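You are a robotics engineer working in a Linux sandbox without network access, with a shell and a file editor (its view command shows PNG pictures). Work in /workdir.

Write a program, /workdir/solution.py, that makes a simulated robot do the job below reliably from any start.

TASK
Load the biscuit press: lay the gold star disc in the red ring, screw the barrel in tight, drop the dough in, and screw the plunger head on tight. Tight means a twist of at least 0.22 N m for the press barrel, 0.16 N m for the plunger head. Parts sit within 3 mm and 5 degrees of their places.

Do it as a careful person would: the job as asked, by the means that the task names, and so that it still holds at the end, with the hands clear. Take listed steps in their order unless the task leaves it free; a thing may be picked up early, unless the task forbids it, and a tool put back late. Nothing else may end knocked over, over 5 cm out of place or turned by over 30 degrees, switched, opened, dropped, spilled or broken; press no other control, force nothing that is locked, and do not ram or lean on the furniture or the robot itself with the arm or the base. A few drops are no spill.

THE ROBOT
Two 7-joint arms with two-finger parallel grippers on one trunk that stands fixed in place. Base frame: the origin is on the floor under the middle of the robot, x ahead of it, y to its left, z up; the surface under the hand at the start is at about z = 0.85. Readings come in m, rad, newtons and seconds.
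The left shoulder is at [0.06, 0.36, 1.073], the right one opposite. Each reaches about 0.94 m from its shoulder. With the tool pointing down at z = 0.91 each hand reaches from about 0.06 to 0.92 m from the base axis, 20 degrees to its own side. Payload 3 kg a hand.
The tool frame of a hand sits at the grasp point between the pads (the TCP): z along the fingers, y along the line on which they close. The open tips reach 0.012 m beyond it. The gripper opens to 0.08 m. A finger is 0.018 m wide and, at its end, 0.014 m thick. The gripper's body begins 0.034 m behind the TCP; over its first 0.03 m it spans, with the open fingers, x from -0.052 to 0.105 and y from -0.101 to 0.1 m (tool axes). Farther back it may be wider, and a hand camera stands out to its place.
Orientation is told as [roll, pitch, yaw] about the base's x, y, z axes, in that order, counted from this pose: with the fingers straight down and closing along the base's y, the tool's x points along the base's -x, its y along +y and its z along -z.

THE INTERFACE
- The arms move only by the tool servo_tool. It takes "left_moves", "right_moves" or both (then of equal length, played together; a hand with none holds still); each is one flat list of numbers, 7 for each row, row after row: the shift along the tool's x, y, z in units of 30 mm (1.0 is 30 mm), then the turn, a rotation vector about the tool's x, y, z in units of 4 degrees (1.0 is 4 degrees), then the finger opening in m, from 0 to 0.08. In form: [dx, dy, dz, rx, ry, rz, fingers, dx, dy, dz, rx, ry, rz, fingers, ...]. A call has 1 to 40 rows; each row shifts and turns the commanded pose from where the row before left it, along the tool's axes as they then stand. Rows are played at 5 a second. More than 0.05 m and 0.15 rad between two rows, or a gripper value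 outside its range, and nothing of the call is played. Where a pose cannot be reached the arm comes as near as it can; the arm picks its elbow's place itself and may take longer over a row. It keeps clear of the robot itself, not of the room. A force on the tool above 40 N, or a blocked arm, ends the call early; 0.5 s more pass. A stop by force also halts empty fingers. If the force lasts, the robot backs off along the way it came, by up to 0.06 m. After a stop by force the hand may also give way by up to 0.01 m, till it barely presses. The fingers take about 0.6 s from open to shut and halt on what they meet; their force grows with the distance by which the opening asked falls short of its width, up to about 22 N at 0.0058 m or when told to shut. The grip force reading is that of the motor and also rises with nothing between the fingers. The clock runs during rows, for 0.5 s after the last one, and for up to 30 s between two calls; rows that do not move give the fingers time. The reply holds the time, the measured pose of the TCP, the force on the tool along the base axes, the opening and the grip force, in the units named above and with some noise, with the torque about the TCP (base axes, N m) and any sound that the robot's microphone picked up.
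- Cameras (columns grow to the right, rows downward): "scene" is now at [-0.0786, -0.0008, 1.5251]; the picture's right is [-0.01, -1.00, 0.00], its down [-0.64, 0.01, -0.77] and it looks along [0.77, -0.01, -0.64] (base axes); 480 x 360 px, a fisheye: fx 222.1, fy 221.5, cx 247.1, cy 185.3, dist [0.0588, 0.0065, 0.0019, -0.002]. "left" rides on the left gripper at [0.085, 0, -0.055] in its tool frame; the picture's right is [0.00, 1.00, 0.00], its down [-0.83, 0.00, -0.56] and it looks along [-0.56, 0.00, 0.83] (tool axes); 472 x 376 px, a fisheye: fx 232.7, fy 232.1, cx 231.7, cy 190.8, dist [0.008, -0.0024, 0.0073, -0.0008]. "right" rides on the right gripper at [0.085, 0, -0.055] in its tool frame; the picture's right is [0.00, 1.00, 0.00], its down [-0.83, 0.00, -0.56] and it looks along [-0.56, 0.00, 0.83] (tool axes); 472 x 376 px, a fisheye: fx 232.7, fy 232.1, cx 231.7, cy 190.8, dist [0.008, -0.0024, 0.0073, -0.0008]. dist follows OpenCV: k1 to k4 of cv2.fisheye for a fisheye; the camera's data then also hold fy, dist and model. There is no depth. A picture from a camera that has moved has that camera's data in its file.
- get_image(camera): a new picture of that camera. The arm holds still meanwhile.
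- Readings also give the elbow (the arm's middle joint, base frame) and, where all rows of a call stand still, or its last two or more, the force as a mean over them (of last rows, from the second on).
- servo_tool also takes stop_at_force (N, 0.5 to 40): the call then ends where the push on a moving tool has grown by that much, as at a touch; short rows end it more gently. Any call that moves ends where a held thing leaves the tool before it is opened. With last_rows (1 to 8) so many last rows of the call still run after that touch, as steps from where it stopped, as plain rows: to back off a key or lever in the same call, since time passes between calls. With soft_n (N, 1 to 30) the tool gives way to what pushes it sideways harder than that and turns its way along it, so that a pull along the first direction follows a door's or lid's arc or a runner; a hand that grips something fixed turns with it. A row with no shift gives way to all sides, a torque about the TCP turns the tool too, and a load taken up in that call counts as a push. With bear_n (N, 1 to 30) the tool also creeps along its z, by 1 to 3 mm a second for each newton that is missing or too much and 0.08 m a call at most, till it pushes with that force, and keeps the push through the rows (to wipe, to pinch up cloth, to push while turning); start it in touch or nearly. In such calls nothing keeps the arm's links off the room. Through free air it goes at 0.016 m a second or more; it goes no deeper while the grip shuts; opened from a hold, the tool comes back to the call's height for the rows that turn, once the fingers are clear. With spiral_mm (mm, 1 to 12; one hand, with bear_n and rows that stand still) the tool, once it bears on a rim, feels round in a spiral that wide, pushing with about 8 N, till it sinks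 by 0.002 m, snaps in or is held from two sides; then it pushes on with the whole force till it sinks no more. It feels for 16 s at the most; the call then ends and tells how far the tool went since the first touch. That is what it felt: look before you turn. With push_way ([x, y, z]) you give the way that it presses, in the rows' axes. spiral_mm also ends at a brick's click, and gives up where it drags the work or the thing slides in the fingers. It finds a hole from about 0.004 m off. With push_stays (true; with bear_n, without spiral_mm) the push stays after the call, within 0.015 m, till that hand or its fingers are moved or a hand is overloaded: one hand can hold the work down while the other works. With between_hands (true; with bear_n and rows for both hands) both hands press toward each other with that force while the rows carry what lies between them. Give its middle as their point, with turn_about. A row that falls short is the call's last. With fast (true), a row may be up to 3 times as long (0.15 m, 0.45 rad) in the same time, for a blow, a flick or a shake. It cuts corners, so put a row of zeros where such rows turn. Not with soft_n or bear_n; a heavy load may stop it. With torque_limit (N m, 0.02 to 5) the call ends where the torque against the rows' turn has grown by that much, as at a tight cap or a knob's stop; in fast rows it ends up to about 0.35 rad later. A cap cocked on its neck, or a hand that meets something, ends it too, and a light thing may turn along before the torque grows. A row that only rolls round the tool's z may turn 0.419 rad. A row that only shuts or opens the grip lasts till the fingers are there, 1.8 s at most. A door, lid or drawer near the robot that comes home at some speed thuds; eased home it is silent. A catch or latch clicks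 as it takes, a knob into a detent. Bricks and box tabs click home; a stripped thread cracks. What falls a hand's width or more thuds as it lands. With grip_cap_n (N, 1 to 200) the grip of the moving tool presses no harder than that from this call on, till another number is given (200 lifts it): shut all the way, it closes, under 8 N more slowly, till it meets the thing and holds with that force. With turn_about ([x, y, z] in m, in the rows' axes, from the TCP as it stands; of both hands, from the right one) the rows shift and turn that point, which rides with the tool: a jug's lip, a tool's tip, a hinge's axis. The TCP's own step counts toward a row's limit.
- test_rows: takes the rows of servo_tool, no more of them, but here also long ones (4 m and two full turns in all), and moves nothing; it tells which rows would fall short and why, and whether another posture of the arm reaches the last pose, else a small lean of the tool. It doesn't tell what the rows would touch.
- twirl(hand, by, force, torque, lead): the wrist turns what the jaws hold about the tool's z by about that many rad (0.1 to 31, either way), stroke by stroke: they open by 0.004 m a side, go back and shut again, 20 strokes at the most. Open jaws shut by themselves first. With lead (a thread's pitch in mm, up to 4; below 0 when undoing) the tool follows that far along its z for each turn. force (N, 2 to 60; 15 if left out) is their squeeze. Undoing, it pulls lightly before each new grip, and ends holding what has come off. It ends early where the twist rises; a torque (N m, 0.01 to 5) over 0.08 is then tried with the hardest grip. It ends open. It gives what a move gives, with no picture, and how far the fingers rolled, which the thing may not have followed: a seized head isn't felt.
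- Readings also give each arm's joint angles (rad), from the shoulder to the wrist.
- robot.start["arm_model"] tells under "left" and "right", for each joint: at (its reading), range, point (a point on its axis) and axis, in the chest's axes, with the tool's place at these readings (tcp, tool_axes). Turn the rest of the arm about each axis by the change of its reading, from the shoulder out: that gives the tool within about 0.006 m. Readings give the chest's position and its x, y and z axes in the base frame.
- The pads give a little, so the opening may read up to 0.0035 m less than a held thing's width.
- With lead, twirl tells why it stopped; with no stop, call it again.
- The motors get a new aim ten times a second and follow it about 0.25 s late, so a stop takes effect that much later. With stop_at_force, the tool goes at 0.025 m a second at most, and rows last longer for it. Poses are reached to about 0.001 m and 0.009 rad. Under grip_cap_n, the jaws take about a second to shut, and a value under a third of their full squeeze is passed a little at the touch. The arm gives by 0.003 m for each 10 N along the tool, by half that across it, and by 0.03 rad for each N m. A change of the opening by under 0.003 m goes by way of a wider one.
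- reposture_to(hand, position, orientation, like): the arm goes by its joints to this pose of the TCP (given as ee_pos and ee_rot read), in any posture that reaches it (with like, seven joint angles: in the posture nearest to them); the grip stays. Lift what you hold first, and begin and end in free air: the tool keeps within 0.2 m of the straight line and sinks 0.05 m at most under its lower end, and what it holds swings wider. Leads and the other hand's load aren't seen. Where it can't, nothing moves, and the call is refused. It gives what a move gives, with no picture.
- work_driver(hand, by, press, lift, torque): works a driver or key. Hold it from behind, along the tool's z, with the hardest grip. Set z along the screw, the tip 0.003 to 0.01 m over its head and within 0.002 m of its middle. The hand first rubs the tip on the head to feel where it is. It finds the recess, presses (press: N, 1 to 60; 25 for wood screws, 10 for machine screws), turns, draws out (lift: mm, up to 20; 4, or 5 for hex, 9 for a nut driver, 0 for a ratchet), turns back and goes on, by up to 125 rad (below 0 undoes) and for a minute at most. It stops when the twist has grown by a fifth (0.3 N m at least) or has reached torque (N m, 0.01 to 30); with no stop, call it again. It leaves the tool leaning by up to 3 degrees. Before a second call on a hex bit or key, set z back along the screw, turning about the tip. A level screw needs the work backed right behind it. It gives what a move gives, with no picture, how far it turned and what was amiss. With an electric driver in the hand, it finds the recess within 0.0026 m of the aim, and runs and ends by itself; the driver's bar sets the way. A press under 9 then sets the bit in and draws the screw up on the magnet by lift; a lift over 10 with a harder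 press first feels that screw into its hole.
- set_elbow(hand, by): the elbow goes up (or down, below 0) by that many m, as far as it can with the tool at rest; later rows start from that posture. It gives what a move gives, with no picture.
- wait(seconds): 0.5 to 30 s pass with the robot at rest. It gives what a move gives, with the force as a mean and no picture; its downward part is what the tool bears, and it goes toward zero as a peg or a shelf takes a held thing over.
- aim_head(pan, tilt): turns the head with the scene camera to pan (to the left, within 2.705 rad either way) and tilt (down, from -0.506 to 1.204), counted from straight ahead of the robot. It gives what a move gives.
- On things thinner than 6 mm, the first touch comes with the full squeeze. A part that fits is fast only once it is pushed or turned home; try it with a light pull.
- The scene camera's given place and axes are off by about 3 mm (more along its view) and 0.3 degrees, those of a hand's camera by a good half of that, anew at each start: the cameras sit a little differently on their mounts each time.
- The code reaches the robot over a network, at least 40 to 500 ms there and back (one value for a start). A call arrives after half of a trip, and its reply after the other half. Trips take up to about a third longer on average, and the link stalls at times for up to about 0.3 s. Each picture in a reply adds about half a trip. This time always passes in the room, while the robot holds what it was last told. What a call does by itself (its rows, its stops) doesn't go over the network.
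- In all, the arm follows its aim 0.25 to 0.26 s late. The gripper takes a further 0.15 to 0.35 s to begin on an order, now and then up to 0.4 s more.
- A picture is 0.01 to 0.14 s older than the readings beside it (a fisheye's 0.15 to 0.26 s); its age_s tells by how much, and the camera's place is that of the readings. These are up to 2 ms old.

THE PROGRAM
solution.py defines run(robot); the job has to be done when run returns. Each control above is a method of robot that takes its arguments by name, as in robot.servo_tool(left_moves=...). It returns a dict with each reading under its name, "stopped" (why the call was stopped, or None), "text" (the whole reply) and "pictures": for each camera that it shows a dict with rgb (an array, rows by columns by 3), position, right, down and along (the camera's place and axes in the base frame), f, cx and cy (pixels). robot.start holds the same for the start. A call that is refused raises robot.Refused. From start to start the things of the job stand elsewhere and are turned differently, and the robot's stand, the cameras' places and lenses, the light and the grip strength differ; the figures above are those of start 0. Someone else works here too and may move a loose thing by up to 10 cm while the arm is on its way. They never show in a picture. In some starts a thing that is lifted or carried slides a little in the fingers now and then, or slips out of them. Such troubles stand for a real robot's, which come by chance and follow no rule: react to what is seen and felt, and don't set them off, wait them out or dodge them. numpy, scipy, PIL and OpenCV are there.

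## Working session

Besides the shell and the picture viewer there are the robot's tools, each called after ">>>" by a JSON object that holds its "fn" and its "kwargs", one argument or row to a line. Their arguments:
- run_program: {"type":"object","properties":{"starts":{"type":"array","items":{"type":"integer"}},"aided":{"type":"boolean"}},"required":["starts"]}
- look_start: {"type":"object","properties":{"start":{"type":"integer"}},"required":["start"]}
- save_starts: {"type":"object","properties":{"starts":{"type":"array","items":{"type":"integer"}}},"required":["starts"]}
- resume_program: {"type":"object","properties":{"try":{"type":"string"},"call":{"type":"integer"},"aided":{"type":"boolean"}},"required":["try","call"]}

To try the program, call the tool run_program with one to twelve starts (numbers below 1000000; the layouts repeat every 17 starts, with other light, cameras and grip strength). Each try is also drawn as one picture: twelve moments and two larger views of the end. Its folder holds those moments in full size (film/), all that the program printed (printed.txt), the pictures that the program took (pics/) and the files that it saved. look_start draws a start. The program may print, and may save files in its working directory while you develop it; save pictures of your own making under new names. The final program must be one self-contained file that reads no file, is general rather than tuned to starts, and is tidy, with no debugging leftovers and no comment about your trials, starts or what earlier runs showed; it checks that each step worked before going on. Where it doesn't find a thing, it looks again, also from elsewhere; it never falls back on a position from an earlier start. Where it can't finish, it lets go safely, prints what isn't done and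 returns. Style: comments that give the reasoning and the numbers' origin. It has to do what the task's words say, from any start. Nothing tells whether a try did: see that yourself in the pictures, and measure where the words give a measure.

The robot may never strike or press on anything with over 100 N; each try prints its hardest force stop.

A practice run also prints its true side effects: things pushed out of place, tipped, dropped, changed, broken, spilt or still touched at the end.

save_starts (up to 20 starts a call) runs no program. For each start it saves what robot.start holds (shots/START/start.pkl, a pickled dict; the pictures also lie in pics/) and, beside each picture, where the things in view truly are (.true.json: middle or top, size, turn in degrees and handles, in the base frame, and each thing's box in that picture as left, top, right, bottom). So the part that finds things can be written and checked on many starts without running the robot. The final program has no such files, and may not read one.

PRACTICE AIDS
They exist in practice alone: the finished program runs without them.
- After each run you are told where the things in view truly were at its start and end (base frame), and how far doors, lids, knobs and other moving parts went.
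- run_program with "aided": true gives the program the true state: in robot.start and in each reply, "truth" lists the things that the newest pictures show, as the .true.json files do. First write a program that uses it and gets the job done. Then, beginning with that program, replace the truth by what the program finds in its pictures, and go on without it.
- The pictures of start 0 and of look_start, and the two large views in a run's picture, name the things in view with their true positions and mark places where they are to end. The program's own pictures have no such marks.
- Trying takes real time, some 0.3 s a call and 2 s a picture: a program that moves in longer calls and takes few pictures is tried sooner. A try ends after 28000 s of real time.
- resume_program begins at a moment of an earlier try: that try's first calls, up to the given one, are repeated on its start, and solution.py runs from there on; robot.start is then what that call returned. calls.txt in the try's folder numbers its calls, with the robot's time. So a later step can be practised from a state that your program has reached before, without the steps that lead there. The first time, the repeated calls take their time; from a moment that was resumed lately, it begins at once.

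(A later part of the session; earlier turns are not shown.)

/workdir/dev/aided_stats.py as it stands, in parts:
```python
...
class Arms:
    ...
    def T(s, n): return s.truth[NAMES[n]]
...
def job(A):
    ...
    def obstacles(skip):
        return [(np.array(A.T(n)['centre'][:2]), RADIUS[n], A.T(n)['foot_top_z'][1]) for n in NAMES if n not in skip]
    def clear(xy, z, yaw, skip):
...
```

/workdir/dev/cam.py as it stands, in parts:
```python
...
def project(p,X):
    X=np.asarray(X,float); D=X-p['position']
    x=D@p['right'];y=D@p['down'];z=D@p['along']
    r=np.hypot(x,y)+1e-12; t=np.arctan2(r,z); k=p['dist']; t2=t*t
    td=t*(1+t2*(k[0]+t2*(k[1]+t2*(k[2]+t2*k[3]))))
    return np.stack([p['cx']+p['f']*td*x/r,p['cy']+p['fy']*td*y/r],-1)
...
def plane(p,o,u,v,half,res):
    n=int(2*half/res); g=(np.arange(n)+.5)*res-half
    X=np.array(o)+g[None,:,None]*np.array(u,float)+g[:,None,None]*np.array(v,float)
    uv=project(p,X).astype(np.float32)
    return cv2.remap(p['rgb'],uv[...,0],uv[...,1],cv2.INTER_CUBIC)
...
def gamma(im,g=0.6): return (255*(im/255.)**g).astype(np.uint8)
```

>>> {"fn": "run_program", "kwargs": {
  "starts": [3,4,5,6,7,8],
  "aided": true
}}

```text
start 3: the program ran to its end; ended at 189 s after 120 calls; force stops 0; side effects: none; picture: runs/017_start3/film.png
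truly, at the start (base frame, m): press foot ring middle [0.649, 0.037, 0.863], turned -63.0 degrees; star disc middle [0.712, 0.215, 0.873], turned -78.0 degrees; chilled dough log middle [0.744, -0.138, 0.885], turned 85.0 degrees; press barrel middle [0.717, -0.059, 0.905], turned -6.0 degrees; plunger head middle [0.591, 0.138, 0.902], turned 177.0 degrees; flower disc middle [0.697, 0.286, 0.873], turned -78.0 degrees; disc stand middle [0.712, 0.215, 0.861], turned -78.0 degrees; ribbon disc middle [0.728, 0.145, 0.873], turned -78.0 degrees; dough dish middle [0.618, -0.085, 0.857], turned -90.0 degrees; drying cloth middle [0.952, 0.188, 0.851]
truly, at the end (base frame, m): press foot ring middle [0.65, 0.036, 0.863], turned -63.0 degrees; press barrel middle [0.65, 0.036, 0.929], turned -6.0 degrees; plunger head middle [0.65, 0.036, 1.034], turned -180.0 degrees; ribbon disc middle [0.728, 0.145, 0.873], turned -78.0 degrees; dough dish middle [0.618, -0.085, 0.857], turned -90.0 degrees; disc stand middle [0.712, 0.215, 0.861], turned -78.0 degrees; flower disc middle [0.697, 0.286, 0.873], turned -78.0 degrees; tapered steel bowl middle [0.96, -0.08, 0.88], turned -90.0 degrees
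  pick disc clear 0.003448107009021699 dist 0.6679288884304975
  INHAND disc carried [-1.  0.  4.] was [0. 0. 3.] tilt 3 w 0.0525 t 6.3
  INHAND disc hover [-1. -0.  4.] was [0. 0. 3.] tilt 3 w 0.0525 t 8.9
  INHAND disc touch [-1. -0.  3.] was [0. 0. 3.] tilt 3 w 0.0525 t 12.9
  disc off [ 0. -2.] [0.862, 0.865] 0 t 89.5 grip 43.1
  barrel off [0. 0.] [0.874, 0.984] 0 t 123.8 grip 43.6
  dough off [0. 0.] [0.865, 0.935] 0 t 154.3 grip 42.2
  pick head clear 0.007153975824172921 dist 0.5755388779222477
  head off [0. 0.] [0.981, 1.086] 0 t 188.5 grip 42.9

start 4: the program ran to its end; ended at 175 s after 142 calls; force stops 0; side effects: none; picture: runs/017_start4/film.png
truly, at the start (base frame, m): press foot ring middle [0.659, -0.227, 0.863], turned 6.0 degrees; star disc middle [0.598, 0.186, 0.873], turned -75.0 degrees; chilled dough log middle [0.545, -0.049, 0.885], turned -133.0 degrees; press barrel middle [0.636, 0.02, 0.905], turned 68.0 degrees; plunger head middle [0.73, -0.02, 0.902], turned -168.0 degrees; ribbon disc middle [0.617, 0.117, 0.873], turned -75.0 degrees; flower disc middle [0.58, 0.256, 0.873], turned -75.0 degrees; disc stand middle [0.598, 0.186, 0.861], turned -75.0 degrees; dough dish middle [0.554, -0.116, 0.857], turned -85.0 degrees; drying cloth middle [0.902, 0.189, 0.851]
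truly, at the end (base frame, m): press foot ring middle [0.532, 0.067, 0.863], turned -54.0 degrees; chilled dough log middle [0.532, 0.067, 0.9], turned -133.0 degrees; press barrel middle [0.532, 0.067, 0.929], turned 68.0 degrees; plunger head middle [0.532, 0.067, 1.034], turned -165.0 degrees; ribbon disc middle [0.617, 0.117, 0.873], turned -75.0 degrees; disc stand middle [0.598, 0.186, 0.861], turned -75.0 degrees; flower disc middle [0.58, 0.256, 0.873], turned -75.0 degrees; dough dish middle [0.554, -0.116, 0.857], turned -85.0 degrees
spot [0.534 0.07 ] 0.05538343671728322
  ring off [0. 0.] [0.85, 0.877] 0 t 41.5 grip 43.4
  disc off [0. 1.] [0.862, 0.865] 0 t 98.6 grip 43.8
  barrel off [0. 0.] [0.874, 0.984] 0 t 122.0 grip 43.8
  dough off [0. 0.] [0.865, 0.935] 0 t 149.8 grip 44.0
  head off [0. 0.] [0.981, 1.086] 0 t 174.2 grip 44.0

start 5: the program ran to its end; ended at 146 s after 121 calls; force stops 0; side effects: none; picture: runs/017_start5/film.png
truly, at the start (base frame, m): press foot ring middle [0.626, -0.08, 0.863], turned 53.0 degrees; star disc middle [0.599, 0.113, 0.873], turned -96.0 degrees; chilled dough log middle [0.499, 0.134, 0.885], turned 48.0 degrees; press barrel middle [0.671, -0.268, 0.905], turned 164.0 degrees; plunger head middle [0.52, -0.325, 0.902], turned 22.0 degrees; ribbon disc middle [0.591, 0.042, 0.873], turned -96.0 degrees; flower disc middle [0.607, 0.185, 0.873], turned -96.0 degrees; disc stand middle [0.599, 0.113, 0.861], turned -96.0 degrees; drying cloth middle [0.852, 0.089, 0.851]; dough dish middle [0.518, -0.185, 0.857], turned -90.0 degrees; tapered steel bowl middle [0.86, -0.18, 0.88], turned -90.0 degrees
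truly, at the end (base frame, m): press foot ring middle [0.625, -0.079, 0.863], turned 53.0 degrees; chilled dough log middle [0.625, -0.079, 0.9], turned 49.0 degrees; press barrel middle [0.625, -0.079, 0.929], turned 164.0 degrees; plunger head middle [0.625, -0.079, 1.034], turned 15.0 degrees; ribbon disc middle [0.591, 0.042, 0.873], turned -96.0 degrees; dough dish middle [0.518, -0.185, 0.857], turned -90.0 degrees; disc stand middle [0.599, 0.113, 0.861], turned -96.0 degrees; tapered steel bowl middle [0.86, -0.18, 0.88], turned -90.0 degrees; flower disc middle [0.607, 0.185, 0.873], turned -96.0 degrees; drying cloth middle [0.852, 0.089, 0.851]
  pick disc clear -0.0012911836928571271 dist 0.5928996542417612
  INHAND disc carried [ 2. -0.  9.] was [1. 0. 9.] tilt 3 w 0.0532 t 4.2
  INHAND disc hover [ 2. -0.  9.] was [1. 0. 9.] tilt 3 w 0.0532 t 5.5
  INHAND disc touch [ 2. -0.  9.] was [1. 0. 9.] tilt 3 w 0.0532 t 8.4
  disc off [0. 0.] [0.862, 0.865] 0 t 70.1 grip 32.8
  barrel off [0. 0.] [0.874, 0.984] 0 t 94.6 grip 33.1
  dough off [0. 1.] [0.865, 0.935] 0 t 120.3 grip 32.3
  head off [0. 0.] [0.981, 1.086] 0 t 145.6 grip 33.2

start 6: the program ran to its end; ended at 156 s after 125 calls; force stops 0; side effects: none; picture: runs/017_start6/film.png
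truly, at the start (base frame, m): press foot ring middle [0.626, -0.018, 0.863], turned 70.0 degrees; star disc middle [0.684, 0.149, 0.873], turned -85.0 degrees; chilled dough log middle [0.667, -0.225, 0.885], turned -83.0 degrees; press barrel middle [0.787, -0.143, 0.905], turned -21.0 degrees; plunger head middle [0.786, -0.265, 0.902], turned -156.0 degrees; ribbon disc middle [0.69, 0.077, 0.873], turned -85.0 degrees; flower disc middle [0.677, 0.221, 0.873], turned -85.0 degrees; disc stand middle [0.684, 0.149, 0.861], turned -85.0 degrees; dough dish middle [0.618, -0.135, 0.857], turned -90.0 degrees; drying cloth middle [0.952, 0.139, 0.851]
truly, at the end (base frame, m): press foot ring middle [0.625, -0.018, 0.863], turned 70.0 degrees; star disc middle [0.626, -0.018, 0.863], turned -90.0 degrees; chilled dough log middle [0.625, -0.018, 0.9], turned -85.0 degrees; press barrel middle [0.625, -0.018, 0.929], turned -20.0 degrees; plunger head middle [0.625, -0.013, 1.035], turned -150.0 degrees; ribbon disc middle [0.69, 0.077, 0.873], turned -85.0 degrees; dough dish middle [0.618, -0.135, 0.857], turned -90.0 degrees; disc stand middle [0.684, 0.149, 0.861], turned -85.0 degrees; flower disc middle [0.677, 0.221, 0.873], turned -85.0 degrees
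  disc off [1. 0.] [0.862, 0.865] 0 t 74.7 grip 27.9
  barrel off [0. 0.] [0.874, 0.984] 0 t 102.4 grip 28.0
  MOVED dough at hand z 0.9500000000000001 [ 0.667 -0.225] [0.583, -0.26, 0.885] -2.0
  dough off [0. 0.] [0.865, 0.935] 0 t 131.8 grip 27.9
  head off [0. 5.] [0.98, 1.09] 3 t 155.7 grip 28.0

start 7: the program ran to its end; ended at 169 s after 142 calls; force stops 0; side effects: none; picture: runs/017_start7/film.png
truly, at the start (base frame, m): press foot ring middle [0.791, -0.073, 0.863], turned -15.0 degrees; star disc middle [0.668, 0.306, 0.873], turned -78.0 degrees; chilled dough log middle [0.842, 0.08, 0.885], turned 139.0 degrees; press barrel middle [0.712, 0.129, 0.905], turned 12.0 degrees; plunger head middle [0.723, -0.179, 0.902], turned -123.0 degrees; flower disc middle [0.654, 0.376, 0.873], turned -78.0 degrees; disc stand middle [0.668, 0.306, 0.861], turned -78.0 degrees; ribbon disc middle [0.683, 0.235, 0.873], turned -78.0 degrees; dough dish middle [0.668, 0.015, 0.857], turned -90.0 degrees; pastry brush middle [0.97, -0.3, 0.855], turned -78.0 degrees
truly, at the end (base frame, m): press foot ring middle [0.649, -0.09, 0.863], turned 55.0 degrees; chilled dough log middle [0.649, -0.09, 0.9], turned 144.0 degrees; press barrel middle [0.649, -0.09, 0.929], turned 12.0 degrees; plunger head middle [0.649, -0.09, 1.034], turned -120.0 degrees; dough dish middle [0.668, 0.015, 0.857], turned -90.0 degrees; flower disc middle [0.654, 0.376, 0.873], turned -78.0 degrees; disc stand middle [0.668, 0.306, 0.861], turned -78.0 degrees; ribbon disc middle [0.683, 0.235, 0.873], turned -78.0 degrees
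spot [ 0.648 -0.09 ] 0.05338728452885223
  pick ring clear 0.025 dist 0.7853215901781895
  INHAND ring gripped [ 3. -0. 14.] was [ 3. -0. 14.] tilt 0 w 0.0646 t 0.0
  INHAND ring lifted [ 4.  0. 14.] was [ 3. -0. 14.] tilt 0 w 0.0646 t 2.1
  INHAND ring carried [ 3. -0. 15.] was [ 3. -0. 14.] tilt 0 w 0.0646 t 5.5
  INHAND ring hover [ 4. -0. 14.] was [ 3. -0. 14.] tilt 0 w 0.0646 t 7.8
  INHAND ring touch [ 4. -0. 14.] was [ 3. -0. 14.] tilt 0 w 0.0646 t 10.8
  ring off [0. 0.] [0.85, 0.877] 0 t 39.2 grip 30.2
  disc off [0. 0.] [0.862, 0.865] 0 t 99.5 grip 30.1
  barrel off [0. 0.] [0.874, 0.984] 0 t 121.1 grip 29.4
  pick dough clear 0.025 dist 0.8306166384078759
  INHAND dough gripped [ 8. -0. 24.] was [ 8. -0. 24.] tilt 0 w 0.0417 t 0.0
  INHAND dough lifted [ 8. -0. 24.] was [ 8. -0. 24.] tilt 0 w 0.0417 t 2.4
  INHAND dough carried [ 8. -1. 23.] was [ 8. -0. 24.] tilt 1 w 0.0417 t 5.7
  INHAND dough hover [ 8. -0. 23.] was [ 8. -0. 24.] tilt 1 w 0.0417 t 7.4
  INHAND dough touch [ 8. -0. 23.] was [ 8. -0. 24.] tilt 1 w 0.0417 t 10.2
  dough off [-1.  0.] [0.865, 0.935] 0 t 143.5 grip 30.3
  pick head clear -0.0020000000000000018 dist 0.687262686314338
  head off [0. 0.] [0.981, 1.086] 0 t 168.5 grip 29.7

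start 8: the program ran to its end; ended at 176 s after 142 calls; force stops 0; side effects: none; picture: runs/017_start8/film.png
truly, at the start (base frame, m): press foot ring middle [0.698, -0.072, 0.863], turned -1.0 degrees; star disc middle [0.598, 0.162, 0.873], turned -99.0 degrees; chilled dough log middle [0.48, 0.173, 0.885], turned -133.0 degrees; press barrel middle [0.492, 0.071, 0.905], turned 142.0 degrees; plunger head middle [0.592, -0.251, 0.902], turned -20.0 degrees; ribbon disc middle [0.587, 0.091, 0.873], turned -99.0 degrees; flower disc middle [0.609, 0.233, 0.873], turned -99.0 degrees; disc stand middle [0.598, 0.162, 0.861], turned -99.0 degrees; dough dish middle [0.518, -0.035, 0.857], turned -90.0 degrees; pastry brush middle [0.82, -0.35, 0.855], turned -78.0 degrees
truly, at the end (base frame, m): press foot ring middle [0.639, -0.026, 0.863], turned 1.0 degrees; chilled dough log middle [0.64, -0.025, 0.9], turned -129.0 degrees; press barrel middle [0.639, -0.026, 0.929], turned 143.0 degrees; plunger head middle [0.639, -0.026, 1.034], turned -13.0 degrees; ribbon disc middle [0.587, 0.091, 0.873], turned -99.0 degrees; dough dish middle [0.518, -0.035, 0.857], turned -90.0 degrees; disc stand middle [0.598, 0.162, 0.861], turned -99.0 degrees; tapered steel bowl middle [0.86, -0.03, 0.88], turned -90.0 degrees; flower disc middle [0.609, 0.233, 0.873], turned -99.0 degrees
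spot [ 0.638 -0.02 ] 0.07693386622447837
  ring off [0. 0.] [0.85, 0.877] 0 t 39.7 grip 42.3
  pick disc clear 0.005562635500432685 dist 0.5732782919315889
  disc off [-1. -1.] [0.862, 0.865] 0 t 99.1 grip 42.2
  barrel off [0. 0.] [0.874, 0.984] 0 t 122.7 grip 42.1
  dough off [1. 0.] [0.865, 0.935] 0 t 147.4 grip 42.2
  head off [0. 0.] [0.981, 1.086] 0 t 176.1 grip 41.8
```

```bash
cd /workdir; grep -h "|" runs/017_start*/printed.txt | cut -c1-200 | sed 's/[0-9.-]\+/N/g' | sort | uniq -c | sort -rn | head -20
```

```text
(no output)
```

>>> {"fn": "run_program", "kwargs": {
  "starts": [9,10,11,12,13,14,15,16,2,19],
  "aided": true
}}

```text
start 9: the program ran to its end; ended at 149 s after 125 calls; force stops 0; side effects: none; picture: runs/018_start9/film.png
truly, at the start (base frame, m): press foot ring middle [0.654, 0.046, 0.863], turned 49.0 degrees; star disc middle [0.521, 0.17, 0.873], turned -69.0 degrees; chilled dough log middle [0.483, -0.006, 0.885], turned 63.0 degrees; press barrel middle [0.547, -0.266, 0.905], turned -63.0 degrees; plunger head middle [0.629, -0.159, 0.902], turned -67.0 degrees; flower disc middle [0.496, 0.237, 0.873], turned -69.0 degrees; disc stand middle [0.521, 0.17, 0.861], turned -69.0 degrees; ribbon disc middle [0.546, 0.102, 0.873], turned -69.0 degrees; dough dish middle [0.518, -0.135, 0.857], turned -90.0 degrees; tapered steel bowl middle [0.86, -0.13, 0.88], turned -90.0 degrees; pastry brush middle [0.82, -0.45, 0.855], turned -78.0 degrees; drying cloth middle [0.852, 0.138, 0.851]
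truly, at the end (base frame, m): press foot ring middle [0.654, 0.046, 0.863], turned 49.0 degrees; star disc middle [0.655, 0.046, 0.863], turned -75.0 degrees; chilled dough log middle [0.655, 0.047, 0.9], turned 63.0 degrees; press barrel middle [0.654, 0.046, 0.929], turned -63.0 degrees; plunger head middle [0.654, 0.046, 1.034], turned -60.0 degrees; ribbon disc middle [0.546, 0.102, 0.873], turned -69.0 degrees; flower disc middle [0.496, 0.237, 0.873], turned -69.0 degrees; disc stand middle [0.521, 0.17, 0.861], turned -69.0 degrees; drying cloth middle [0.852, 0.138, 0.851]; dough dish middle [0.518, -0.135, 0.857], turned -90.0 degrees; tapered steel bowl middle [0.86, -0.13, 0.88], turned -90.0 degrees
  disc off [1. 0.] [0.862, 0.865] 0 t 71.7 grip 22.3
  barrel off [0. 0.] [0.874, 0.984] 0 t 98.5 grip 22.7
  dough off [1. 1.] [0.865, 0.935] 0 t 120.3 grip 22.0
  MOVED head at hand z 0.985 [ 0.629 -0.159] [0.7, -0.135, 0.902] 2.0
  INHAND head carried [ 3.  0. 46.] was [ 3.  0. 46.] tilt 1 w 0.0133 t 5.2
  head off [0. 0.] [0.981, 1.086] 0 t 149.2 grip 22.2

start 10: the program ran to its end; ended at 178 s after 151 calls; force stops 0; side effects: none; picture: runs/018_start10/film.png
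truly, at the start (base frame, m): press foot ring middle [0.675, 0.015, 0.863], turned -119.0 degrees; star disc middle [0.602, 0.219, 0.873], turned -90.0 degrees; chilled dough log middle [0.499, 0.109, 0.885], turned 39.0 degrees; press barrel middle [0.69, -0.108, 0.905], turned 137.0 degrees; plunger head middle [0.552, -0.214, 0.902], turned 153.0 degrees; flower disc middle [0.602, 0.291, 0.873], turned -90.0 degrees; dough dish middle [0.518, -0.035, 0.857], turned -90.0 degrees; disc stand middle [0.602, 0.219, 0.861], turned -90.0 degrees; ribbon disc middle [0.602, 0.147, 0.873], turned -90.0 degrees; pastry brush middle [0.82, -0.35, 0.855], turned -78.0 degrees; drying cloth middle [0.852, 0.238, 0.851]
truly, at the end (base frame, m): press foot ring middle [0.675, 0.014, 0.863], turned -119.0 degrees; chilled dough log middle [0.675, 0.012, 0.9], turned 49.0 degrees; press barrel middle [0.675, 0.014, 0.929], turned 138.0 degrees; plunger head middle [0.675, 0.014, 1.034], turned 150.0 degrees; ribbon disc middle [0.602, 0.147, 0.873], turned -90.0 degrees; tapered steel bowl middle [0.86, -0.03, 0.88], turned -90.0 degrees; flower disc middle [0.602, 0.291, 0.873], turned -90.0 degrees; dough dish middle [0.518, -0.035, 0.857], turned -90.0 degrees; disc stand middle [0.602, 0.219, 0.861], turned -90.0 degrees; drying cloth middle [0.852, 0.238, 0.851]
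  INHAND disc gripped [ 3. -0.  2.] was [ 3. -0.  2.] tilt 1 w 0.0536 t 0.0
  disc off [ 0. -1.] [0.862, 0.865] 0 t 72.8 grip 27.6
  INHAND barrel lifted [-4. -0. 35.] was [-3. -0. 35.] tilt 1 w 0.0542 t 1.4
  INHAND barrel carried [-3. -1. 35.] was [-3. -0. 35.] tilt 1 w 0.0542 t 3.5
  INHAND barrel hover [-3. -0. 35.] was [-3. -0. 35.] tilt 1 w 0.0542 t 4.8
  barrel off [0. 0.] [0.874, 0.984] 0 t 97.4 grip 28.1
  INHAND dough gripped [ 4.  0. 23.] was [ 4.  0. 23.] tilt 0 w 0.0417 t 0.0
      | 112.4 stopped in row 9 (left hand): the held thing left the tool; the commanded pose is now the measured one
  INHAND dough lifted [  6.   1. 174.] was [ 4.  0. 23.] tilt 13 w 0.0003 t 2.6
  LOST dough lifted from [0.502  0.1048 0.908 ] hand [0.5007 0.1053 1.0621] now [0.498, 0.117, 0.885] tilt 0
      | 126.9 heard: thud
      | 126.9 stopped in row 9 (left hand): the held thing left the tool; the commanded pose is now the measured one
  INHAND dough lifted [ -1.  24. 178.] was [-1. -0. 25.] tilt 0 w 0.0003 t 2.9
  LOST dough lifted from [0.4985 0.1183 0.9104] hand [0.4965 0.1157 1.0628] now [0.51, 0.136, 0.885] tilt 0
  dough off [ 0. -1.] [0.865, 0.935] 0 t 152.5 grip 28.0
  head off [0. 0.] [0.981, 1.086] 0 t 178.0 grip 27.9

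start 11: the program ran to its end; ended at 224 s after 142 calls; force stops 0; side effects: none; picture: runs/018_start11/film.png
truly, at the start (base frame, m): press foot ring middle [0.591, -0.245, 0.863], turned -9.0 degrees; star disc middle [0.618, 0.178, 0.873], turned -77.0 degrees; chilled dough log middle [0.73, 0.101, 0.885], turned -152.0 degrees; press barrel middle [0.598, 0.006, 0.905], turned 179.0 degrees; plunger head middle [0.753, -0.253, 0.902], turned 126.0 degrees; flower disc middle [0.602, 0.248, 0.873], turned -77.0 degrees; disc stand middle [0.618, 0.178, 0.861], turned -77.0 degrees; ribbon disc middle [0.634, 0.108, 0.873], turned -77.0 degrees; dough dish middle [0.568, -0.085, 0.857], turned -90.0 degrees
truly, at the end (base frame, m): press foot ring middle [0.548, -0.202, 0.863], turned -10.0 degrees; chilled dough log middle [0.548, -0.2, 0.9], turned -155.0 degrees; press barrel middle [0.548, -0.202, 0.929], turned 177.0 degrees; plunger head middle [0.548, -0.202, 1.034], turned 121.0 degrees; dough dish middle [0.568, -0.085, 0.857], turned -90.0 degrees; flower disc middle [0.602, 0.248, 0.873], turned -77.0 degrees; disc stand middle [0.618, 0.178, 0.861], turned -77.0 degrees; ribbon disc middle [0.634, 0.108, 0.873], turned -77.0 degrees
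spot [ 0.548 -0.2  ] 0.07272617529928753
  ring off [0. 0.] [0.85, 0.877] 0 t 46.9 grip 41.0
  disc off [ 1. -1.] [0.862, 0.865] 0 t 122.1 grip 41.1
  barrel off [0. 0.] [0.874, 0.984] 0 t 152.6 grip 41.7
  dough off [0. 3.] [0.865, 0.935] 0 t 186.0 grip 40.5
  head off [0. 0.] [0.981, 1.086] 0 t 223.0 grip 41.7

start 12: the program ran to its end; ended at 198 s after 151 calls; force stops 0; side effects: none; picture: runs/018_start12/film.png
truly, at the start (base frame, m): press foot ring middle [0.531, 0.197, 0.863], turned 76.0 degrees; star disc middle [0.622, 0.224, 0.873], turned -91.0 degrees; chilled dough log middle [0.737, 0.085, 0.885], turned 56.0 degrees; press barrel middle [0.734, -0.01, 0.905], turned -64.0 degrees; plunger head middle [0.726, -0.132, 0.902], turned -36.0 degrees; flower disc middle [0.623, 0.296, 0.873], turned -91.0 degrees; ribbon disc middle [0.62, 0.152, 0.873], turned -91.0 degrees; disc stand middle [0.622, 0.224, 0.861], turned -91.0 degrees; dough dish middle [0.568, 0.015, 0.857], turned -90.0 degrees
truly, at the end (base frame, m): press foot ring middle [0.549, -0.111, 0.863], turned 70.0 degrees; chilled dough log middle [0.549, -0.111, 0.9], turned 57.0 degrees; press barrel middle [0.549, -0.111, 0.929], turned -64.0 degrees; plunger head middle [0.549, -0.111, 1.034], turned -30.0 degrees; dough dish middle [0.568, 0.015, 0.857], turned -90.0 degrees; flower disc middle [0.623, 0.296, 0.873], turned -91.0 degrees; disc stand middle [0.622, 0.224, 0.861], turned -91.0 degrees; ribbon disc middle [0.62, 0.152, 0.873], turned -91.0 degrees
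spot [ 0.548 -0.11 ] 0.08258988901172155
  MOVED ring at hand z 0.907 [0.531 0.197] [0.538, 0.099, 0.863] -4.0
  ring off [0. 0.] [0.85, 0.877] 0 t 46.9 grip 22.5
  disc off [1. 1.] [0.862, 0.865] 0 t 110.9 grip 22.9
  barrel off [0. 0.] [0.874, 0.984] 0 t 139.4 grip 22.7
  dough off [1. 1.] [0.865, 0.935] 0 t 168.7 grip 22.9
  head off [0. 0.] [0.981, 1.086] 0 t 197.6 grip 23.1

start 13: the program ran to its end; ended at 176 s after 143 calls; force stops 0; side effects: none; picture: runs/018_start13/film.png
truly, at the start (base frame, m): press foot ring middle [0.746, -0.081, 0.863], turned -123.0 degrees; star disc middle [0.553, 0.156, 0.873], turned -80.0 degrees; chilled dough log middle [0.66, -0.015, 0.885], turned 169.0 degrees; press barrel middle [0.725, 0.256, 0.905], turned -135.0 degrees; plunger head middle [0.693, 0.093, 0.902], turned -24.0 degrees; flower disc middle [0.54, 0.226, 0.873], turned -80.0 degrees; dough dish middle [0.568, -0.035, 0.857], turned -90.0 degrees; disc stand middle [0.553, 0.156, 0.861], turned -80.0 degrees; ribbon disc middle [0.565, 0.085, 0.873], turned -80.0 degrees
truly, at the end (base frame, m): press foot ring middle [0.548, -0.162, 0.863], turned -123.0 degrees; press barrel middle [0.548, -0.162, 0.929], turned -136.0 degrees; plunger head middle [0.548, -0.162, 1.034], turned -30.0 degrees; dough dish middle [0.568, -0.035, 0.857], turned -90.0 degrees; ribbon disc middle [0.565, 0.085, 0.873], turned -80.0 degrees; disc stand middle [0.553, 0.156, 0.861], turned -80.0 degrees
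spot [ 0.548 -0.16 ] 0.08258988901172161
  ring off [0. 0.] [0.85, 0.877] 0 t 38.9 grip 24.7
  disc off [1. 0.] [0.862, 0.865] 0 t 96.3 grip 25.2
  barrel off [0. 0.] [0.874, 0.984] 0 t 122.2 grip 24.6
  dough off [0. 0.] [0.865, 0.935] 0 t 149.7 grip 23.9
  head off [0. 0.] [0.981, 1.086] 0 t 175.6 grip 24.7

start 14: the program ran to its end; ended at 197 s after 148 calls; force stops 0; side effects: none; picture: runs/018_start14/film.png
truly, at the start (base frame, m): press foot ring middle [0.743, -0.046, 0.863], turned -56.0 degrees; star disc middle [0.716, 0.211, 0.873], turned -106.0 degrees; chilled dough log middle [0.58, 0.074, 0.885], turned -96.0 degrees; press barrel middle [0.651, 0.029, 0.905], turned -93.0 degrees; plunger head middle [0.609, -0.218, 0.902], turned 6.0 degrees; dough dish middle [0.618, -0.085, 0.857], turned -90.0 degrees; flower disc middle [0.737, 0.28, 0.873], turned -106.0 degrees; disc stand middle [0.716, 0.211, 0.861], turned -106.0 degrees; ribbon disc middle [0.696, 0.142, 0.873], turned -106.0 degrees
truly, at the end (base frame, m): press foot ring middle [0.599, 0.15, 0.863], turned 4.0 degrees; chilled dough log middle [0.599, 0.149, 0.9], turned -96.0 degrees; press barrel middle [0.599, 0.15, 0.929], turned -93.0 degrees; plunger head middle [0.599, 0.15, 1.034], turned 15.0 degrees; ribbon disc middle [0.696, 0.142, 0.873], turned -106.0 degrees; disc stand middle [0.716, 0.211, 0.861], turned -106.0 degrees; flower disc middle [0.737, 0.28, 0.873], turned -106.0 degrees; dough dish middle [0.618, -0.085, 0.857], turned -90.0 degrees
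spot [0.598 0.15 ] 0.02710249675906684
  ring off [0. 0.] [0.85, 0.877] 0 t 43.8 grip 37.3
  INHAND disc gripped [-3.  1.  1.] was [-3.  1.  1.] tilt 0 w 0.0536 t 0.0
  disc off [0. 1.] [0.862, 0.865] 0 t 109.2 grip 36.9
  barrel off [0. 0.] [0.874, 0.984] 0 t 135.2 grip 37.4
  dough off [ 0. -1.] [0.865, 0.935] 0 t 159.8 grip 37.0
  MOVED head at hand z 0.985 [ 0.609 -0.218] [0.607, -0.279, 0.902] 14.0
  INHAND head gripped [ 4.  0. 44.] was [ 4.  0. 44.] tilt 0 w 0.013 t 0.0
  INHAND head lifted [ 4. -0. 45.] was [ 4.  0. 44.] tilt 0 w 0.013 t 2.8
  INHAND head carried [ 4. -2. 44.] was [ 4.  0. 44.] tilt 2 w 0.0128 t 7.8
  INHAND head hover [ 4. -2. 43.] was [ 4.  0. 44.] tilt 2 w 0.0128 t 9.4
  INHAND head touch [ 4. -1. 44.] was [ 4.  0. 44.] tilt 1 w 0.0128 t 12.9
  head off [0. 0.] [0.981, 1.086] 0 t 196.4 grip 36.9

start 15: the program ran to its end; ended at 190 s after 119 calls; force stops 0; side effects: none; picture: runs/018_start15/film.png
truly, at the start (base frame, m): press foot ring middle [0.613, 0.022, 0.863], turned -5.0 degrees; star disc middle [0.547, 0.256, 0.873], turned -120.0 degrees; chilled dough log middle [0.559, -0.14, 0.885], turned 19.0 degrees; press barrel middle [0.709, 0.048, 0.905], turned -89.0 degrees; plunger head middle [0.695, -0.125, 0.902], turned 21.0 degrees; ribbon disc middle [0.51, 0.194, 0.873], turned -120.0 degrees; flower disc middle [0.583, 0.318, 0.873], turned -120.0 degrees; disc stand middle [0.547, 0.256, 0.861], turned -120.0 degrees; dough dish middle [0.518, -0.035, 0.857], turned -90.0 degrees; drying cloth middle [0.852, 0.238, 0.851]
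truly, at the end (base frame, m): press foot ring middle [0.612, 0.022, 0.863], turned -5.0 degrees; chilled dough log middle [0.614, 0.022, 0.9], turned 19.0 degrees; press barrel middle [0.612, 0.022, 0.929], turned -89.0 degrees; plunger head middle [0.612, 0.022, 1.034], turned 15.0 degrees; dough dish middle [0.518, -0.035, 0.857], turned -90.0 degrees; flower disc middle [0.583, 0.318, 0.873], turned -120.0 degrees; ribbon disc middle [0.51, 0.194, 0.873], turned -120.0 degrees; disc stand middle [0.547, 0.256, 0.861], turned -120.0 degrees; tapered steel bowl middle [0.86, -0.03, 0.88], turned -90.0 degrees; drying cloth middle [0.852, 0.238, 0.851]
  disc off [1. 0.] [0.862, 0.865] 0 t 93.4 grip 29.9
  barrel off [0. 0.] [0.874, 0.984] 0 t 123.6 grip 30.2
  dough off [1. 0.] [0.865, 0.935] 0 t 158.4 grip 29.0
  head off [0. 0.] [0.981, 1.086] 0 t 189.1 grip 29.8

start 16: the program ran to its end; ended at 201 s after 149 calls; force stops 0; side effects: none; picture: runs/018_start16/film.png
truly, at the start (base frame, m): press foot ring middle [0.757, 0.043, 0.863], turned 5.0 degrees; star disc middle [0.662, 0.267, 0.873], turned -87.0 degrees; chilled dough log middle [0.569, 0.205, 0.885], turned -27.0 degrees; press barrel middle [0.618, 0.1, 0.905], turned -52.0 degrees; plunger head middle [0.779, -0.127, 0.902], turned -61.0 degrees; flower disc middle [0.658, 0.339, 0.873], turned -87.0 degrees; ribbon disc middle [0.666, 0.195, 0.873], turned -87.0 degrees; disc stand middle [0.662, 0.267, 0.861], turned -87.0 degrees; dough dish middle [0.618, -0.035, 0.857], turned -90.0 degrees
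truly, at the end (base frame, m): press foot ring middle [0.597, -0.152, 0.863], turned 5.0 degrees; chilled dough log middle [0.596, -0.151, 0.9], turned -27.0 degrees; press barrel middle [0.597, -0.152, 0.929], turned -52.0 degrees; plunger head middle [0.597, -0.152, 1.034], turned -60.0 degrees; dough dish middle [0.618, -0.035, 0.857], turned -90.0 degrees; flower disc middle [0.658, 0.339, 0.873], turned -87.0 degrees; disc stand middle [0.662, 0.267, 0.861], turned -87.0 degrees; ribbon disc middle [0.666, 0.195, 0.873], turned -87.0 degrees
spot [ 0.598 -0.15 ] 0.07272617529928749
  ring off [0. 0.] [0.85, 0.877] 0 t 44.8 grip 34.0
  pick disc clear 0.007173011101888463 dist 0.6091411987380267
  disc off [1. 0.] [0.862, 0.865] 0 t 112.3 grip 34.6
  barrel off [0. 0.] [0.874, 0.984] 0 t 137.2 grip 33.8
  dough off [-1.  1.] [0.865, 0.935] 0 t 164.2 grip 34.4
  MOVED head at hand z 0.985 [ 0.779 -0.127] [0.742, -0.208, 0.902] 6.0
  INHAND head gripped [ 5. -1. 43.] was [ 5. -1. 43.] tilt 1 w 0.0124 t 0.0
  INHAND head lifted [ 4. -0. 43.] was [ 5. -1. 43.] tilt 1 w 0.0124 t 2.9
  INHAND head carried [ 4. -1. 44.] was [ 5. -1. 43.] tilt 1 w 0.0124 t 5.7
  INHAND head hover [ 4. -1. 43.] was [ 5. -1. 43.] tilt 1 w 0.0124 t 7.3
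  INHAND head touch [ 5. -1. 43.] was [ 5. -1. 43.] tilt 0 w 0.0124 t 10.7
  head off [0. 0.] [0.981, 1.086] 0 t 200.7 grip 33.9

start 2: the program ran to its end; ended at 150 s after 119 calls; force stops 0; side effects: none; picture: runs/018_start2/film.png
truly, at the start (base frame, m): press foot ring middle [0.644, -0.033, 0.863], turned -2.0 degrees; star disc middle [0.61, 0.159, 0.873], turned -76.0 degrees; chilled dough log middle [0.684, -0.371, 0.885], turned -58.0 degrees; press barrel middle [0.715, -0.122, 0.905], turned 127.0 degrees; plunger head middle [0.813, -0.298, 0.902], turned -112.0 degrees; ribbon disc middle [0.627, 0.089, 0.873], turned -76.0 degrees; disc stand middle [0.61, 0.159, 0.861], turned -76.0 degrees; flower disc middle [0.592, 0.229, 0.873], turned -76.0 degrees; dough dish middle [0.618, -0.135, 0.857], turned -90.0 degrees
truly, at the end (base frame, m): press foot ring middle [0.644, -0.033, 0.863], turned -1.0 degrees; star disc middle [0.644, -0.032, 0.863], turned -75.0 degrees; chilled dough log middle [0.644, -0.031, 0.9], turned -56.0 degrees; press barrel middle [0.644, -0.033, 0.929], turned 127.0 degrees; plunger head middle [0.644, -0.033, 1.034], turned -105.0 degrees; ribbon disc middle [0.627, 0.089, 0.873], turned -76.0 degrees; dough dish middle [0.618, -0.135, 0.857], turned -90.0 degrees; disc stand middle [0.61, 0.159, 0.861], turned -76.0 degrees; flower disc middle [0.592, 0.229, 0.873], turned -76.0 degrees; tapered steel bowl middle [0.96, -0.13, 0.88], turned -90.0 degrees
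  disc off [0. 0.] [0.862, 0.865] 0 t 74.8 grip 32.0
  barrel off [0. 0.] [0.874, 0.984] 0 t 100.4 grip 32.1
  dough off [0. 2.] [0.865, 0.935] 0 t 125.1 grip 31.8
  head off [0. 0.] [0.981, 1.086] 0 t 150.1 grip 32.2

start 19: the program ran to its end; ended at 155 s after 123 calls; force stops 0; side effects: none; picture: runs/018_start19/film.png
truly, at the start (base frame, m): press foot ring middle [0.644, -0.033, 0.863], turned -2.0 degrees; star disc middle [0.61, 0.159, 0.873], turned -76.0 degrees; chilled dough log middle [0.684, -0.371, 0.885], turned -58.0 degrees; press barrel middle [0.715, -0.122, 0.905], turned 127.0 degrees; plunger head middle [0.813, -0.298, 0.902], turned -112.0 degrees; flower disc middle [0.592, 0.229, 0.873], turned -76.0 degrees; ribbon disc middle [0.627, 0.089, 0.873], turned -76.0 degrees; disc stand middle [0.61, 0.159, 0.861], turned -76.0 degrees; dough dish middle [0.618, -0.135, 0.857], turned -90.0 degrees
truly, at the end (base frame, m): press foot ring middle [0.644, -0.035, 0.863], turned -2.0 degrees; star disc middle [0.643, -0.036, 0.863], turned -70.0 degrees; chilled dough log middle [0.644, -0.036, 0.9], turned -58.0 degrees; press barrel middle [0.644, -0.035, 0.929], turned 130.0 degrees; plunger head middle [0.644, -0.035, 1.034], turned -105.0 degrees; ribbon disc middle [0.627, 0.089, 0.873], turned -76.0 degrees; dough dish middle [0.618, -0.135, 0.857], turned -90.0 degrees; disc stand middle [0.61, 0.159, 0.861], turned -76.0 degrees; flower disc middle [0.592, 0.229, 0.873], turned -76.0 degrees; tapered steel bowl middle [0.96, -0.13, 0.88], turned -90.0 degrees
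  disc off [0. 1.] [0.862, 0.865] 0 t 74.2 grip 22.1
  MOVED barrel at hand z 1.03 [ 0.715 -0.122] [0.763, -0.17, 0.905] 3.0
  barrel off [0. 0.] [0.874, 0.984] 0 t 104.9 grip 21.9
  dough off [ 0. -1.] [0.865, 0.935] 0 t 129.9 grip 22.3
  head off [0. 0.] [0.981, 1.086] 0 t 154.5 grip 21.9
```

```bash
cd /workdir
cat > dev/data.py <<'E'
import json, glob, os, numpy as np
from PIL import Image
NAMES = {'ring':'press foot ring','disc':'star disc','barrel':'press barrel','dough':'chilled dough log','head':'plunger head'}
def load(path):
    p=json.load(open(path.replace('.png','.json')))
    p['rgb']=np.array(Image.open(path).convert('RGB')); return p
def looks(run):
    L=json.load(open(run+'/looks.json')); F=[f for f in sorted(glob.glob(run+'/pics/*.png'),key=lambda f:int(os.path.basename(f).split('_')[0])) if not os.path.basename(f).startswith('000')]
    assert len(L)==len(F),(run,len(L),len(F))
    known={}
    for l,f in zip(L,F):
        l['file']=f; l['seen']={t['name']:t for t in l['truth']}; known={**known,**l['seen']}; l['all']=known
        l['T']={n:known[v] for n,v in NAMES.items() if v in known}
    return L
RUNS=sorted(glob.glob('/workdir/runs/01[78]_*'))
E
cd dev; python3 - <<'E'
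from data import *
import cam
np.set_printoptions(suppress=True,precision=3,linewidth=200)
L=looks('/workdir/runs/017_start6')
for l in L[-7:]: print(l['tag'],np.array(l['pose']),l['T']['head']['centre'],l['T']['head']['tilt'],l['T']['head']['foot_top_z'],l['T']['barrel']['centre'])
print(open(L[0]['file'].replace('.png','.json')).read())
import cv2
def col(p,X):
    uv=cam.project(p,X).astype(np.float32); return cv2.remap(p['rgb'],uv[None,:,0],uv[None,:,1],cv2.INTER_LINEAR)[0].astype(float)
a=np.linspace(0,6.28,32,endpoint=False); C=np.c_[np.cos(a),np.sin(a),0*a]
for r in RUNS:
    L=looks(r); out=[]
    for l in (L[0],L[2]):
        p=cam.load(l['file']); T=L[3]['all']; row=[]
        def top(n,rad,z): c=np.r_[T[n]['centre'][:2],z]; return np.median(col(p,c+rad*C),0)
        grey=np.median(p['rgb'][120:250,100:370].reshape(-1,3),0)
        body=np.median(p['rgb'][362:372,150:320].reshape(-1,3),0)
        floor=np.median(p['rgb'][15:40,150:320].reshape(-1,3),0)
        st=T['star disc']; 
        for c in (grey,body,floor,top('press foot ring',.031,.877),top('plunger head',.025,.87),top('star disc',.021,.875),top('ribbon disc',.021,.875),top('chilled dough log',.012,.92)):
            row.append('%3d %5.2f %5.2f'%(c[1],np.log((c[0]+4)/(c[1]+4)),np.log((c[1]+4)/(c[2]+4))))
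        print(r[-7:],l['cam'][0],' | '.join(row))
E
```

```text
gripped head [ 0.785 -0.266  0.949 -0.002  0.004  0.414] [0.786, -0.265, 0.903] 1 [0.85, 0.956] [0.625, -0.018, 0.929]
lifted head [ 0.785 -0.266  1.102 -0.002  0.004  0.414] [0.786, -0.265, 1.056] 1 [1.003, 1.109] [0.625, -0.018, 0.929]
carried head [ 0.625 -0.018  1.103  0.     0.     0.522] [0.625, -0.018, 1.057] 1 [1.004, 1.11] [0.625, -0.018, 0.929]
hover head [ 0.624 -0.019  1.092  0.     0.     0.522] [0.625, -0.018, 1.046] 1 [0.993, 1.099] [0.625, -0.018, 0.929]
touch head [ 0.625 -0.018  1.083 -0.002  0.     0.522] [0.626, -0.017, 1.037] 1 [0.984, 1.09] [0.625, -0.018, 0.929]
released head [ 0.624 -0.018  1.133 -0.002  0.     0.522] [0.625, -0.013, 1.035] 3 [0.98, 1.09] [0.625, -0.018, 0.929]
above head [ 0.624 -0.018  1.163 -0.002  0.     0.522] [0.625, -0.013, 1.035] 3 [0.98, 1.09] [0.625, -0.018, 0.929]
{"position": [0.4954, 0.0898, 1.2049], "right": [-0.0007, 1.0, 0.0008], "down": [0.8269, 0.0002, 0.5624], "along": [0.5624, 0.001, -0.8269], "f": 232.7, "cx": 231.7, "cy": 190.8, "fy": 232.1, "dist": [0.008, -0.0024, 0.0073, -0.0008], "model": "fisheye", "age_s": 0.244}
_start3 l  69  0.08 -0.09 |  87  0.01 -0.03 |  69  0.07  0.18 |  42  0.67 -0.04 |  37  0.90 -0.01 |  71  0.23  0.82 |  45  0.60  0.46 | 122  0.13  0.27
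_start3 r  76  0.00 -0.02 |  81  0.01  0.04 |  62  0.06  0.26 |  36  0.53  0.03 |  30  0.94  0.06 |  60  0.22  0.91 |  34  0.57  0.55 | 107  0.13  0.34
_start4 l  89 -0.07 -0.10 |  75 -0.07 -0.05 |  59 -0.02  0.17 |  37  0.54 -0.04 |  45  0.57 -0.03 |  79  0.17  0.81 |  48  0.50  0.49 | 121  0.06  0.29
_start4 r  69 -0.03 -0.08 |  56 -0.02 -0.02 |  42  0.06  0.22 |  41  0.43 -0.05 |  23  0.96  0.04 |  54  0.20  0.88 |  29  0.58  0.55 |  94  0.12  0.35
_start5 l  86  0.01 -0.03 | 106  0.00 -0.01 | 120 -0.02 -0.05 |  61  0.49 -0.03 |  41  0.90  0.05 |  93  0.22  0.89 |  51  0.58  0.52 | 145  0.11  0.35
_start5 r  79 -0.05 -0.06 |  88 -0.03 -0.01 | 101 -0.05 -0.06 |  39  0.60 -0.01 |  36  0.85  0.03 |  84  0.20  0.84 |  51  0.53  0.51 | 130  0.09  0.32
_start6 l  85  0.00 -0.09 |  84 -0.03 -0.04 |  77  0.02  0.17 |  48  0.59 -0.04 |  57  0.59  0.00 |  96  0.20  0.82 |  57  0.54  0.47 | 138  0.08  0.31
_start6 r  87  0.11  0.04 |  67  0.11  0.10 |  65  0.17  0.32 |  37  0.86  0.12 |  43  0.84  0.11 |  75  0.33  0.97 |  43  0.67  0.67 | 118  0.23  0.48
_start7 l  85  0.01 -0.07 |  94 -0.01 -0.03 |  75  0.04  0.20 |  55  0.49 -0.06 |  51  0.75  0.00 |  82  0.21  0.82 |  45  0.56  0.49 | 128  0.11  0.29
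_start7 r 103  0.03 -0.06 |  97  0.01 -0.02 |  75  0.06  0.18 |  60  0.50 -0.02 |  52  0.79  0.01 |  86  0.22  0.76 |  49  0.55  0.46 | 132  0.10  0.28
_start8 l  90  0.01 -0.03 |  97  0.00  0.03 | 104 -0.01  0.00 |  70  0.36  0.01 |  38  0.90  0.06 |  83  0.24  0.91 |  47  0.60  0.56 | 126  0.14  0.38
_start8 r  76  0.00 -0.05 |  74 -0.03  0.01 |  82 -0.04 -0.03 |  37  0.62  0.01 |  37  0.81  0.05 |  68  0.20  0.91 |  40  0.56  0.57 | 109  0.12  0.37
start10 l  97 -0.02 -0.07 | 104 -0.02 -0.04 | 120 -0.04 -0.07 |  50  0.61 -0.03 |  45  0.84  0.01 | 100  0.21  0.79 |  58  0.56  0.46 | 149  0.10  0.32
start10 r 109 -0.04 -0.08 | 100 -0.05 -0.05 | 110 -0.07 -0.09 |  56  0.58 -0.04 |  51  0.78 -0.02 |  95  0.18  0.79 |  54  0.51  0.45 | 153  0.06  0.31
start11 l  84  0.08  0.00 | 104  0.08  0.05 |  73  0.12  0.28 |  39  0.79  0.07 |  44  0.85  0.06 |  86  0.29  0.94 |  47  0.63  0.60 | 133  0.18  0.41
start11 r  90  0.02 -0.03 | 104  0.04  0.04 |  73  0.08  0.25 |  56  0.60  0.01 |  46  0.80  0.04 |  82  0.25  0.88 |  48  0.57  0.58 | 141  0.14  0.35
start12 l  93  0.02 -0.06 |  95 -0.03 -0.05 |  77  0.02  0.19 |  46  0.73 -0.01 |  57  0.69 -0.02 |  84  0.20  0.87 |  50  0.55  0.51 | 137  0.09  0.32
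start12 r  96  0.03 -0.05 |  91 -0.02 -0.04 |  74  0.04  0.18 |  45  0.68 -0.02 |  48  0.82 -0.02 |  79  0.21  0.81 |  44  0.55  0.50 | 141  0.10  0.32
start13 l  87 -0.02 -0.06 | 116 -0.03 -0.03 |  87  0.03  0.19 |  88  0.16 -0.06 |  43  0.91  0.04 | 111  0.21  0.79 |  58  0.55  0.49 | 142  0.10  0.33
start13 r 100 -0.05 -0.06 | 112 -0.06 -0.03 |  87  0.00  0.19 |  56  0.32 -0.04 |  42  0.93  0.02 | 104  0.17  0.81 |  63  0.50  0.47 | 150  0.05  0.32
start14 l  80  0.04 -0.01 |  77  0.01  0.05 |  69  0.08  0.27 |  48  0.54  0.01 |  41  0.82  0.05 |  79  0.24  0.92 |  49  0.59  0.57 | 121  0.13  0.40
start14 r  87  0.01 -0.03 |  70  0.03  0.03 |  66  0.08  0.24 |  57  0.32 -0.04 |  43  0.75  0.02 |  70  0.23  0.87 |  42  0.59  0.53 | 118  0.13  0.39
start15 l  96 -0.01 -0.02 |  90  0.00  0.03 |  93 -0.02 -0.02 |  44  0.71  0.06 |  50  0.73  0.06 |  92  0.23  0.90 |  55  0.59  0.58 | 137  0.12  0.38
start15 r 113  0.02 -0.01 | 100  0.00  0.04 | 104 -0.02 -0.01 |  45  0.74  0.07 |  49  0.84  0.09 |  93  0.21  0.89 |  56  0.55  0.54 | 152  0.12  0.41
start16 l 103  0.03 -0.02 |  91 -0.01  0.02 |  90  0.05  0.25 |  55  0.58  0.02 |  68  0.62  0.05 |  97  0.23  0.88 |  55  0.57  0.55 | 161  0.11  0.37
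start16 r  96 -0.03 -0.05 |  89 -0.06 -0.01 |  68  0.01  0.22 |  64  0.25 -0.03 |  47  0.73  0.04 |  79  0.17  0.81 |  53  0.24  0.17 | 126  0.08  0.34
start19 l  70  0.07 -0.01 |  82  0.05  0.04 |  59  0.09  0.25 |  44  0.58  0.01 |  43  0.69  0.07 |  70  0.26  0.91 |  40  0.62  0.57 | 111  0.15  0.34
start19 r  77 -0.04 -0.08 |  72 -0.01 -0.01 |  56  0.05  0.20 |  34  0.70 -0.01 |  39  0.70  0.02 |  66  0.19  0.85 |  35  0.56  0.53 | 107  0.11  0.32
_start2 l  80  0.04 -0.04 |  75  0.01  0.03 |  68  0.07  0.25 |  38  0.68  0.01 |  49  0.69  0.02 |  91  0.25  0.92 |  49  0.59  0.55 | 126  0.13  0.36
_start2 r  98 -0.03 -0.08 |  80  0.00  0.00 |  68  0.06  0.22 |  37  0.76  0.00 |  50  0.70  0.00 |  83  0.23  0.85 |  49  0.58  0.54 | 130  0.12  0.35
_start9 l  96 -0.06 -0.12 |  95 -0.05 -0.07 | 132 -0.05 -0.08 |  49  0.62 -0.05 |  55  0.66 -0.05 | 166  0.17  0.78 |  63  0.53  0.44 | 143  0.07  0.29
_start9 r  99 -0.02 -0.11 |  71 -0.01 -0.05 | 101 -0.02 -0.04 |  43  0.54 -0.05 |  41  0.80 -0.03 | 100  0.21  0.78 |  62  0.56  0.45 | 134  0.10  0.29
```

```bash
cd /workdir/dev; python3 - <<'E'
from data import *
import cam, cv2
rows=[]
for r in RUNS[:16]:
    L=looks(r); T=L[3]['T']['barrel']; row=[]
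    ls=L[:4]+[l for l in L if l['tag']=='approach barrel'][-3:-1]+[l for l in L if l['tag'] in('hover barrel','released barrel','above dough')]
    for l in ls:
        p=cam.load(l['file']); T=l['T'].get('barrel',T)
        row.append(cam.gamma(cam.plane(p,np.r_[T['centre'][:2],T['foot_top_z'][1]],[0,-1,0],[-1,0,0],0.05,0.001),0.75))
    rows.append(np.hstack(row))
im=np.hstack([np.vstack(rows[:8]),np.vstack(rows[8:])])
Image.fromarray(im).save('/tmp/m.png')
E
```

```text
(no output)
```

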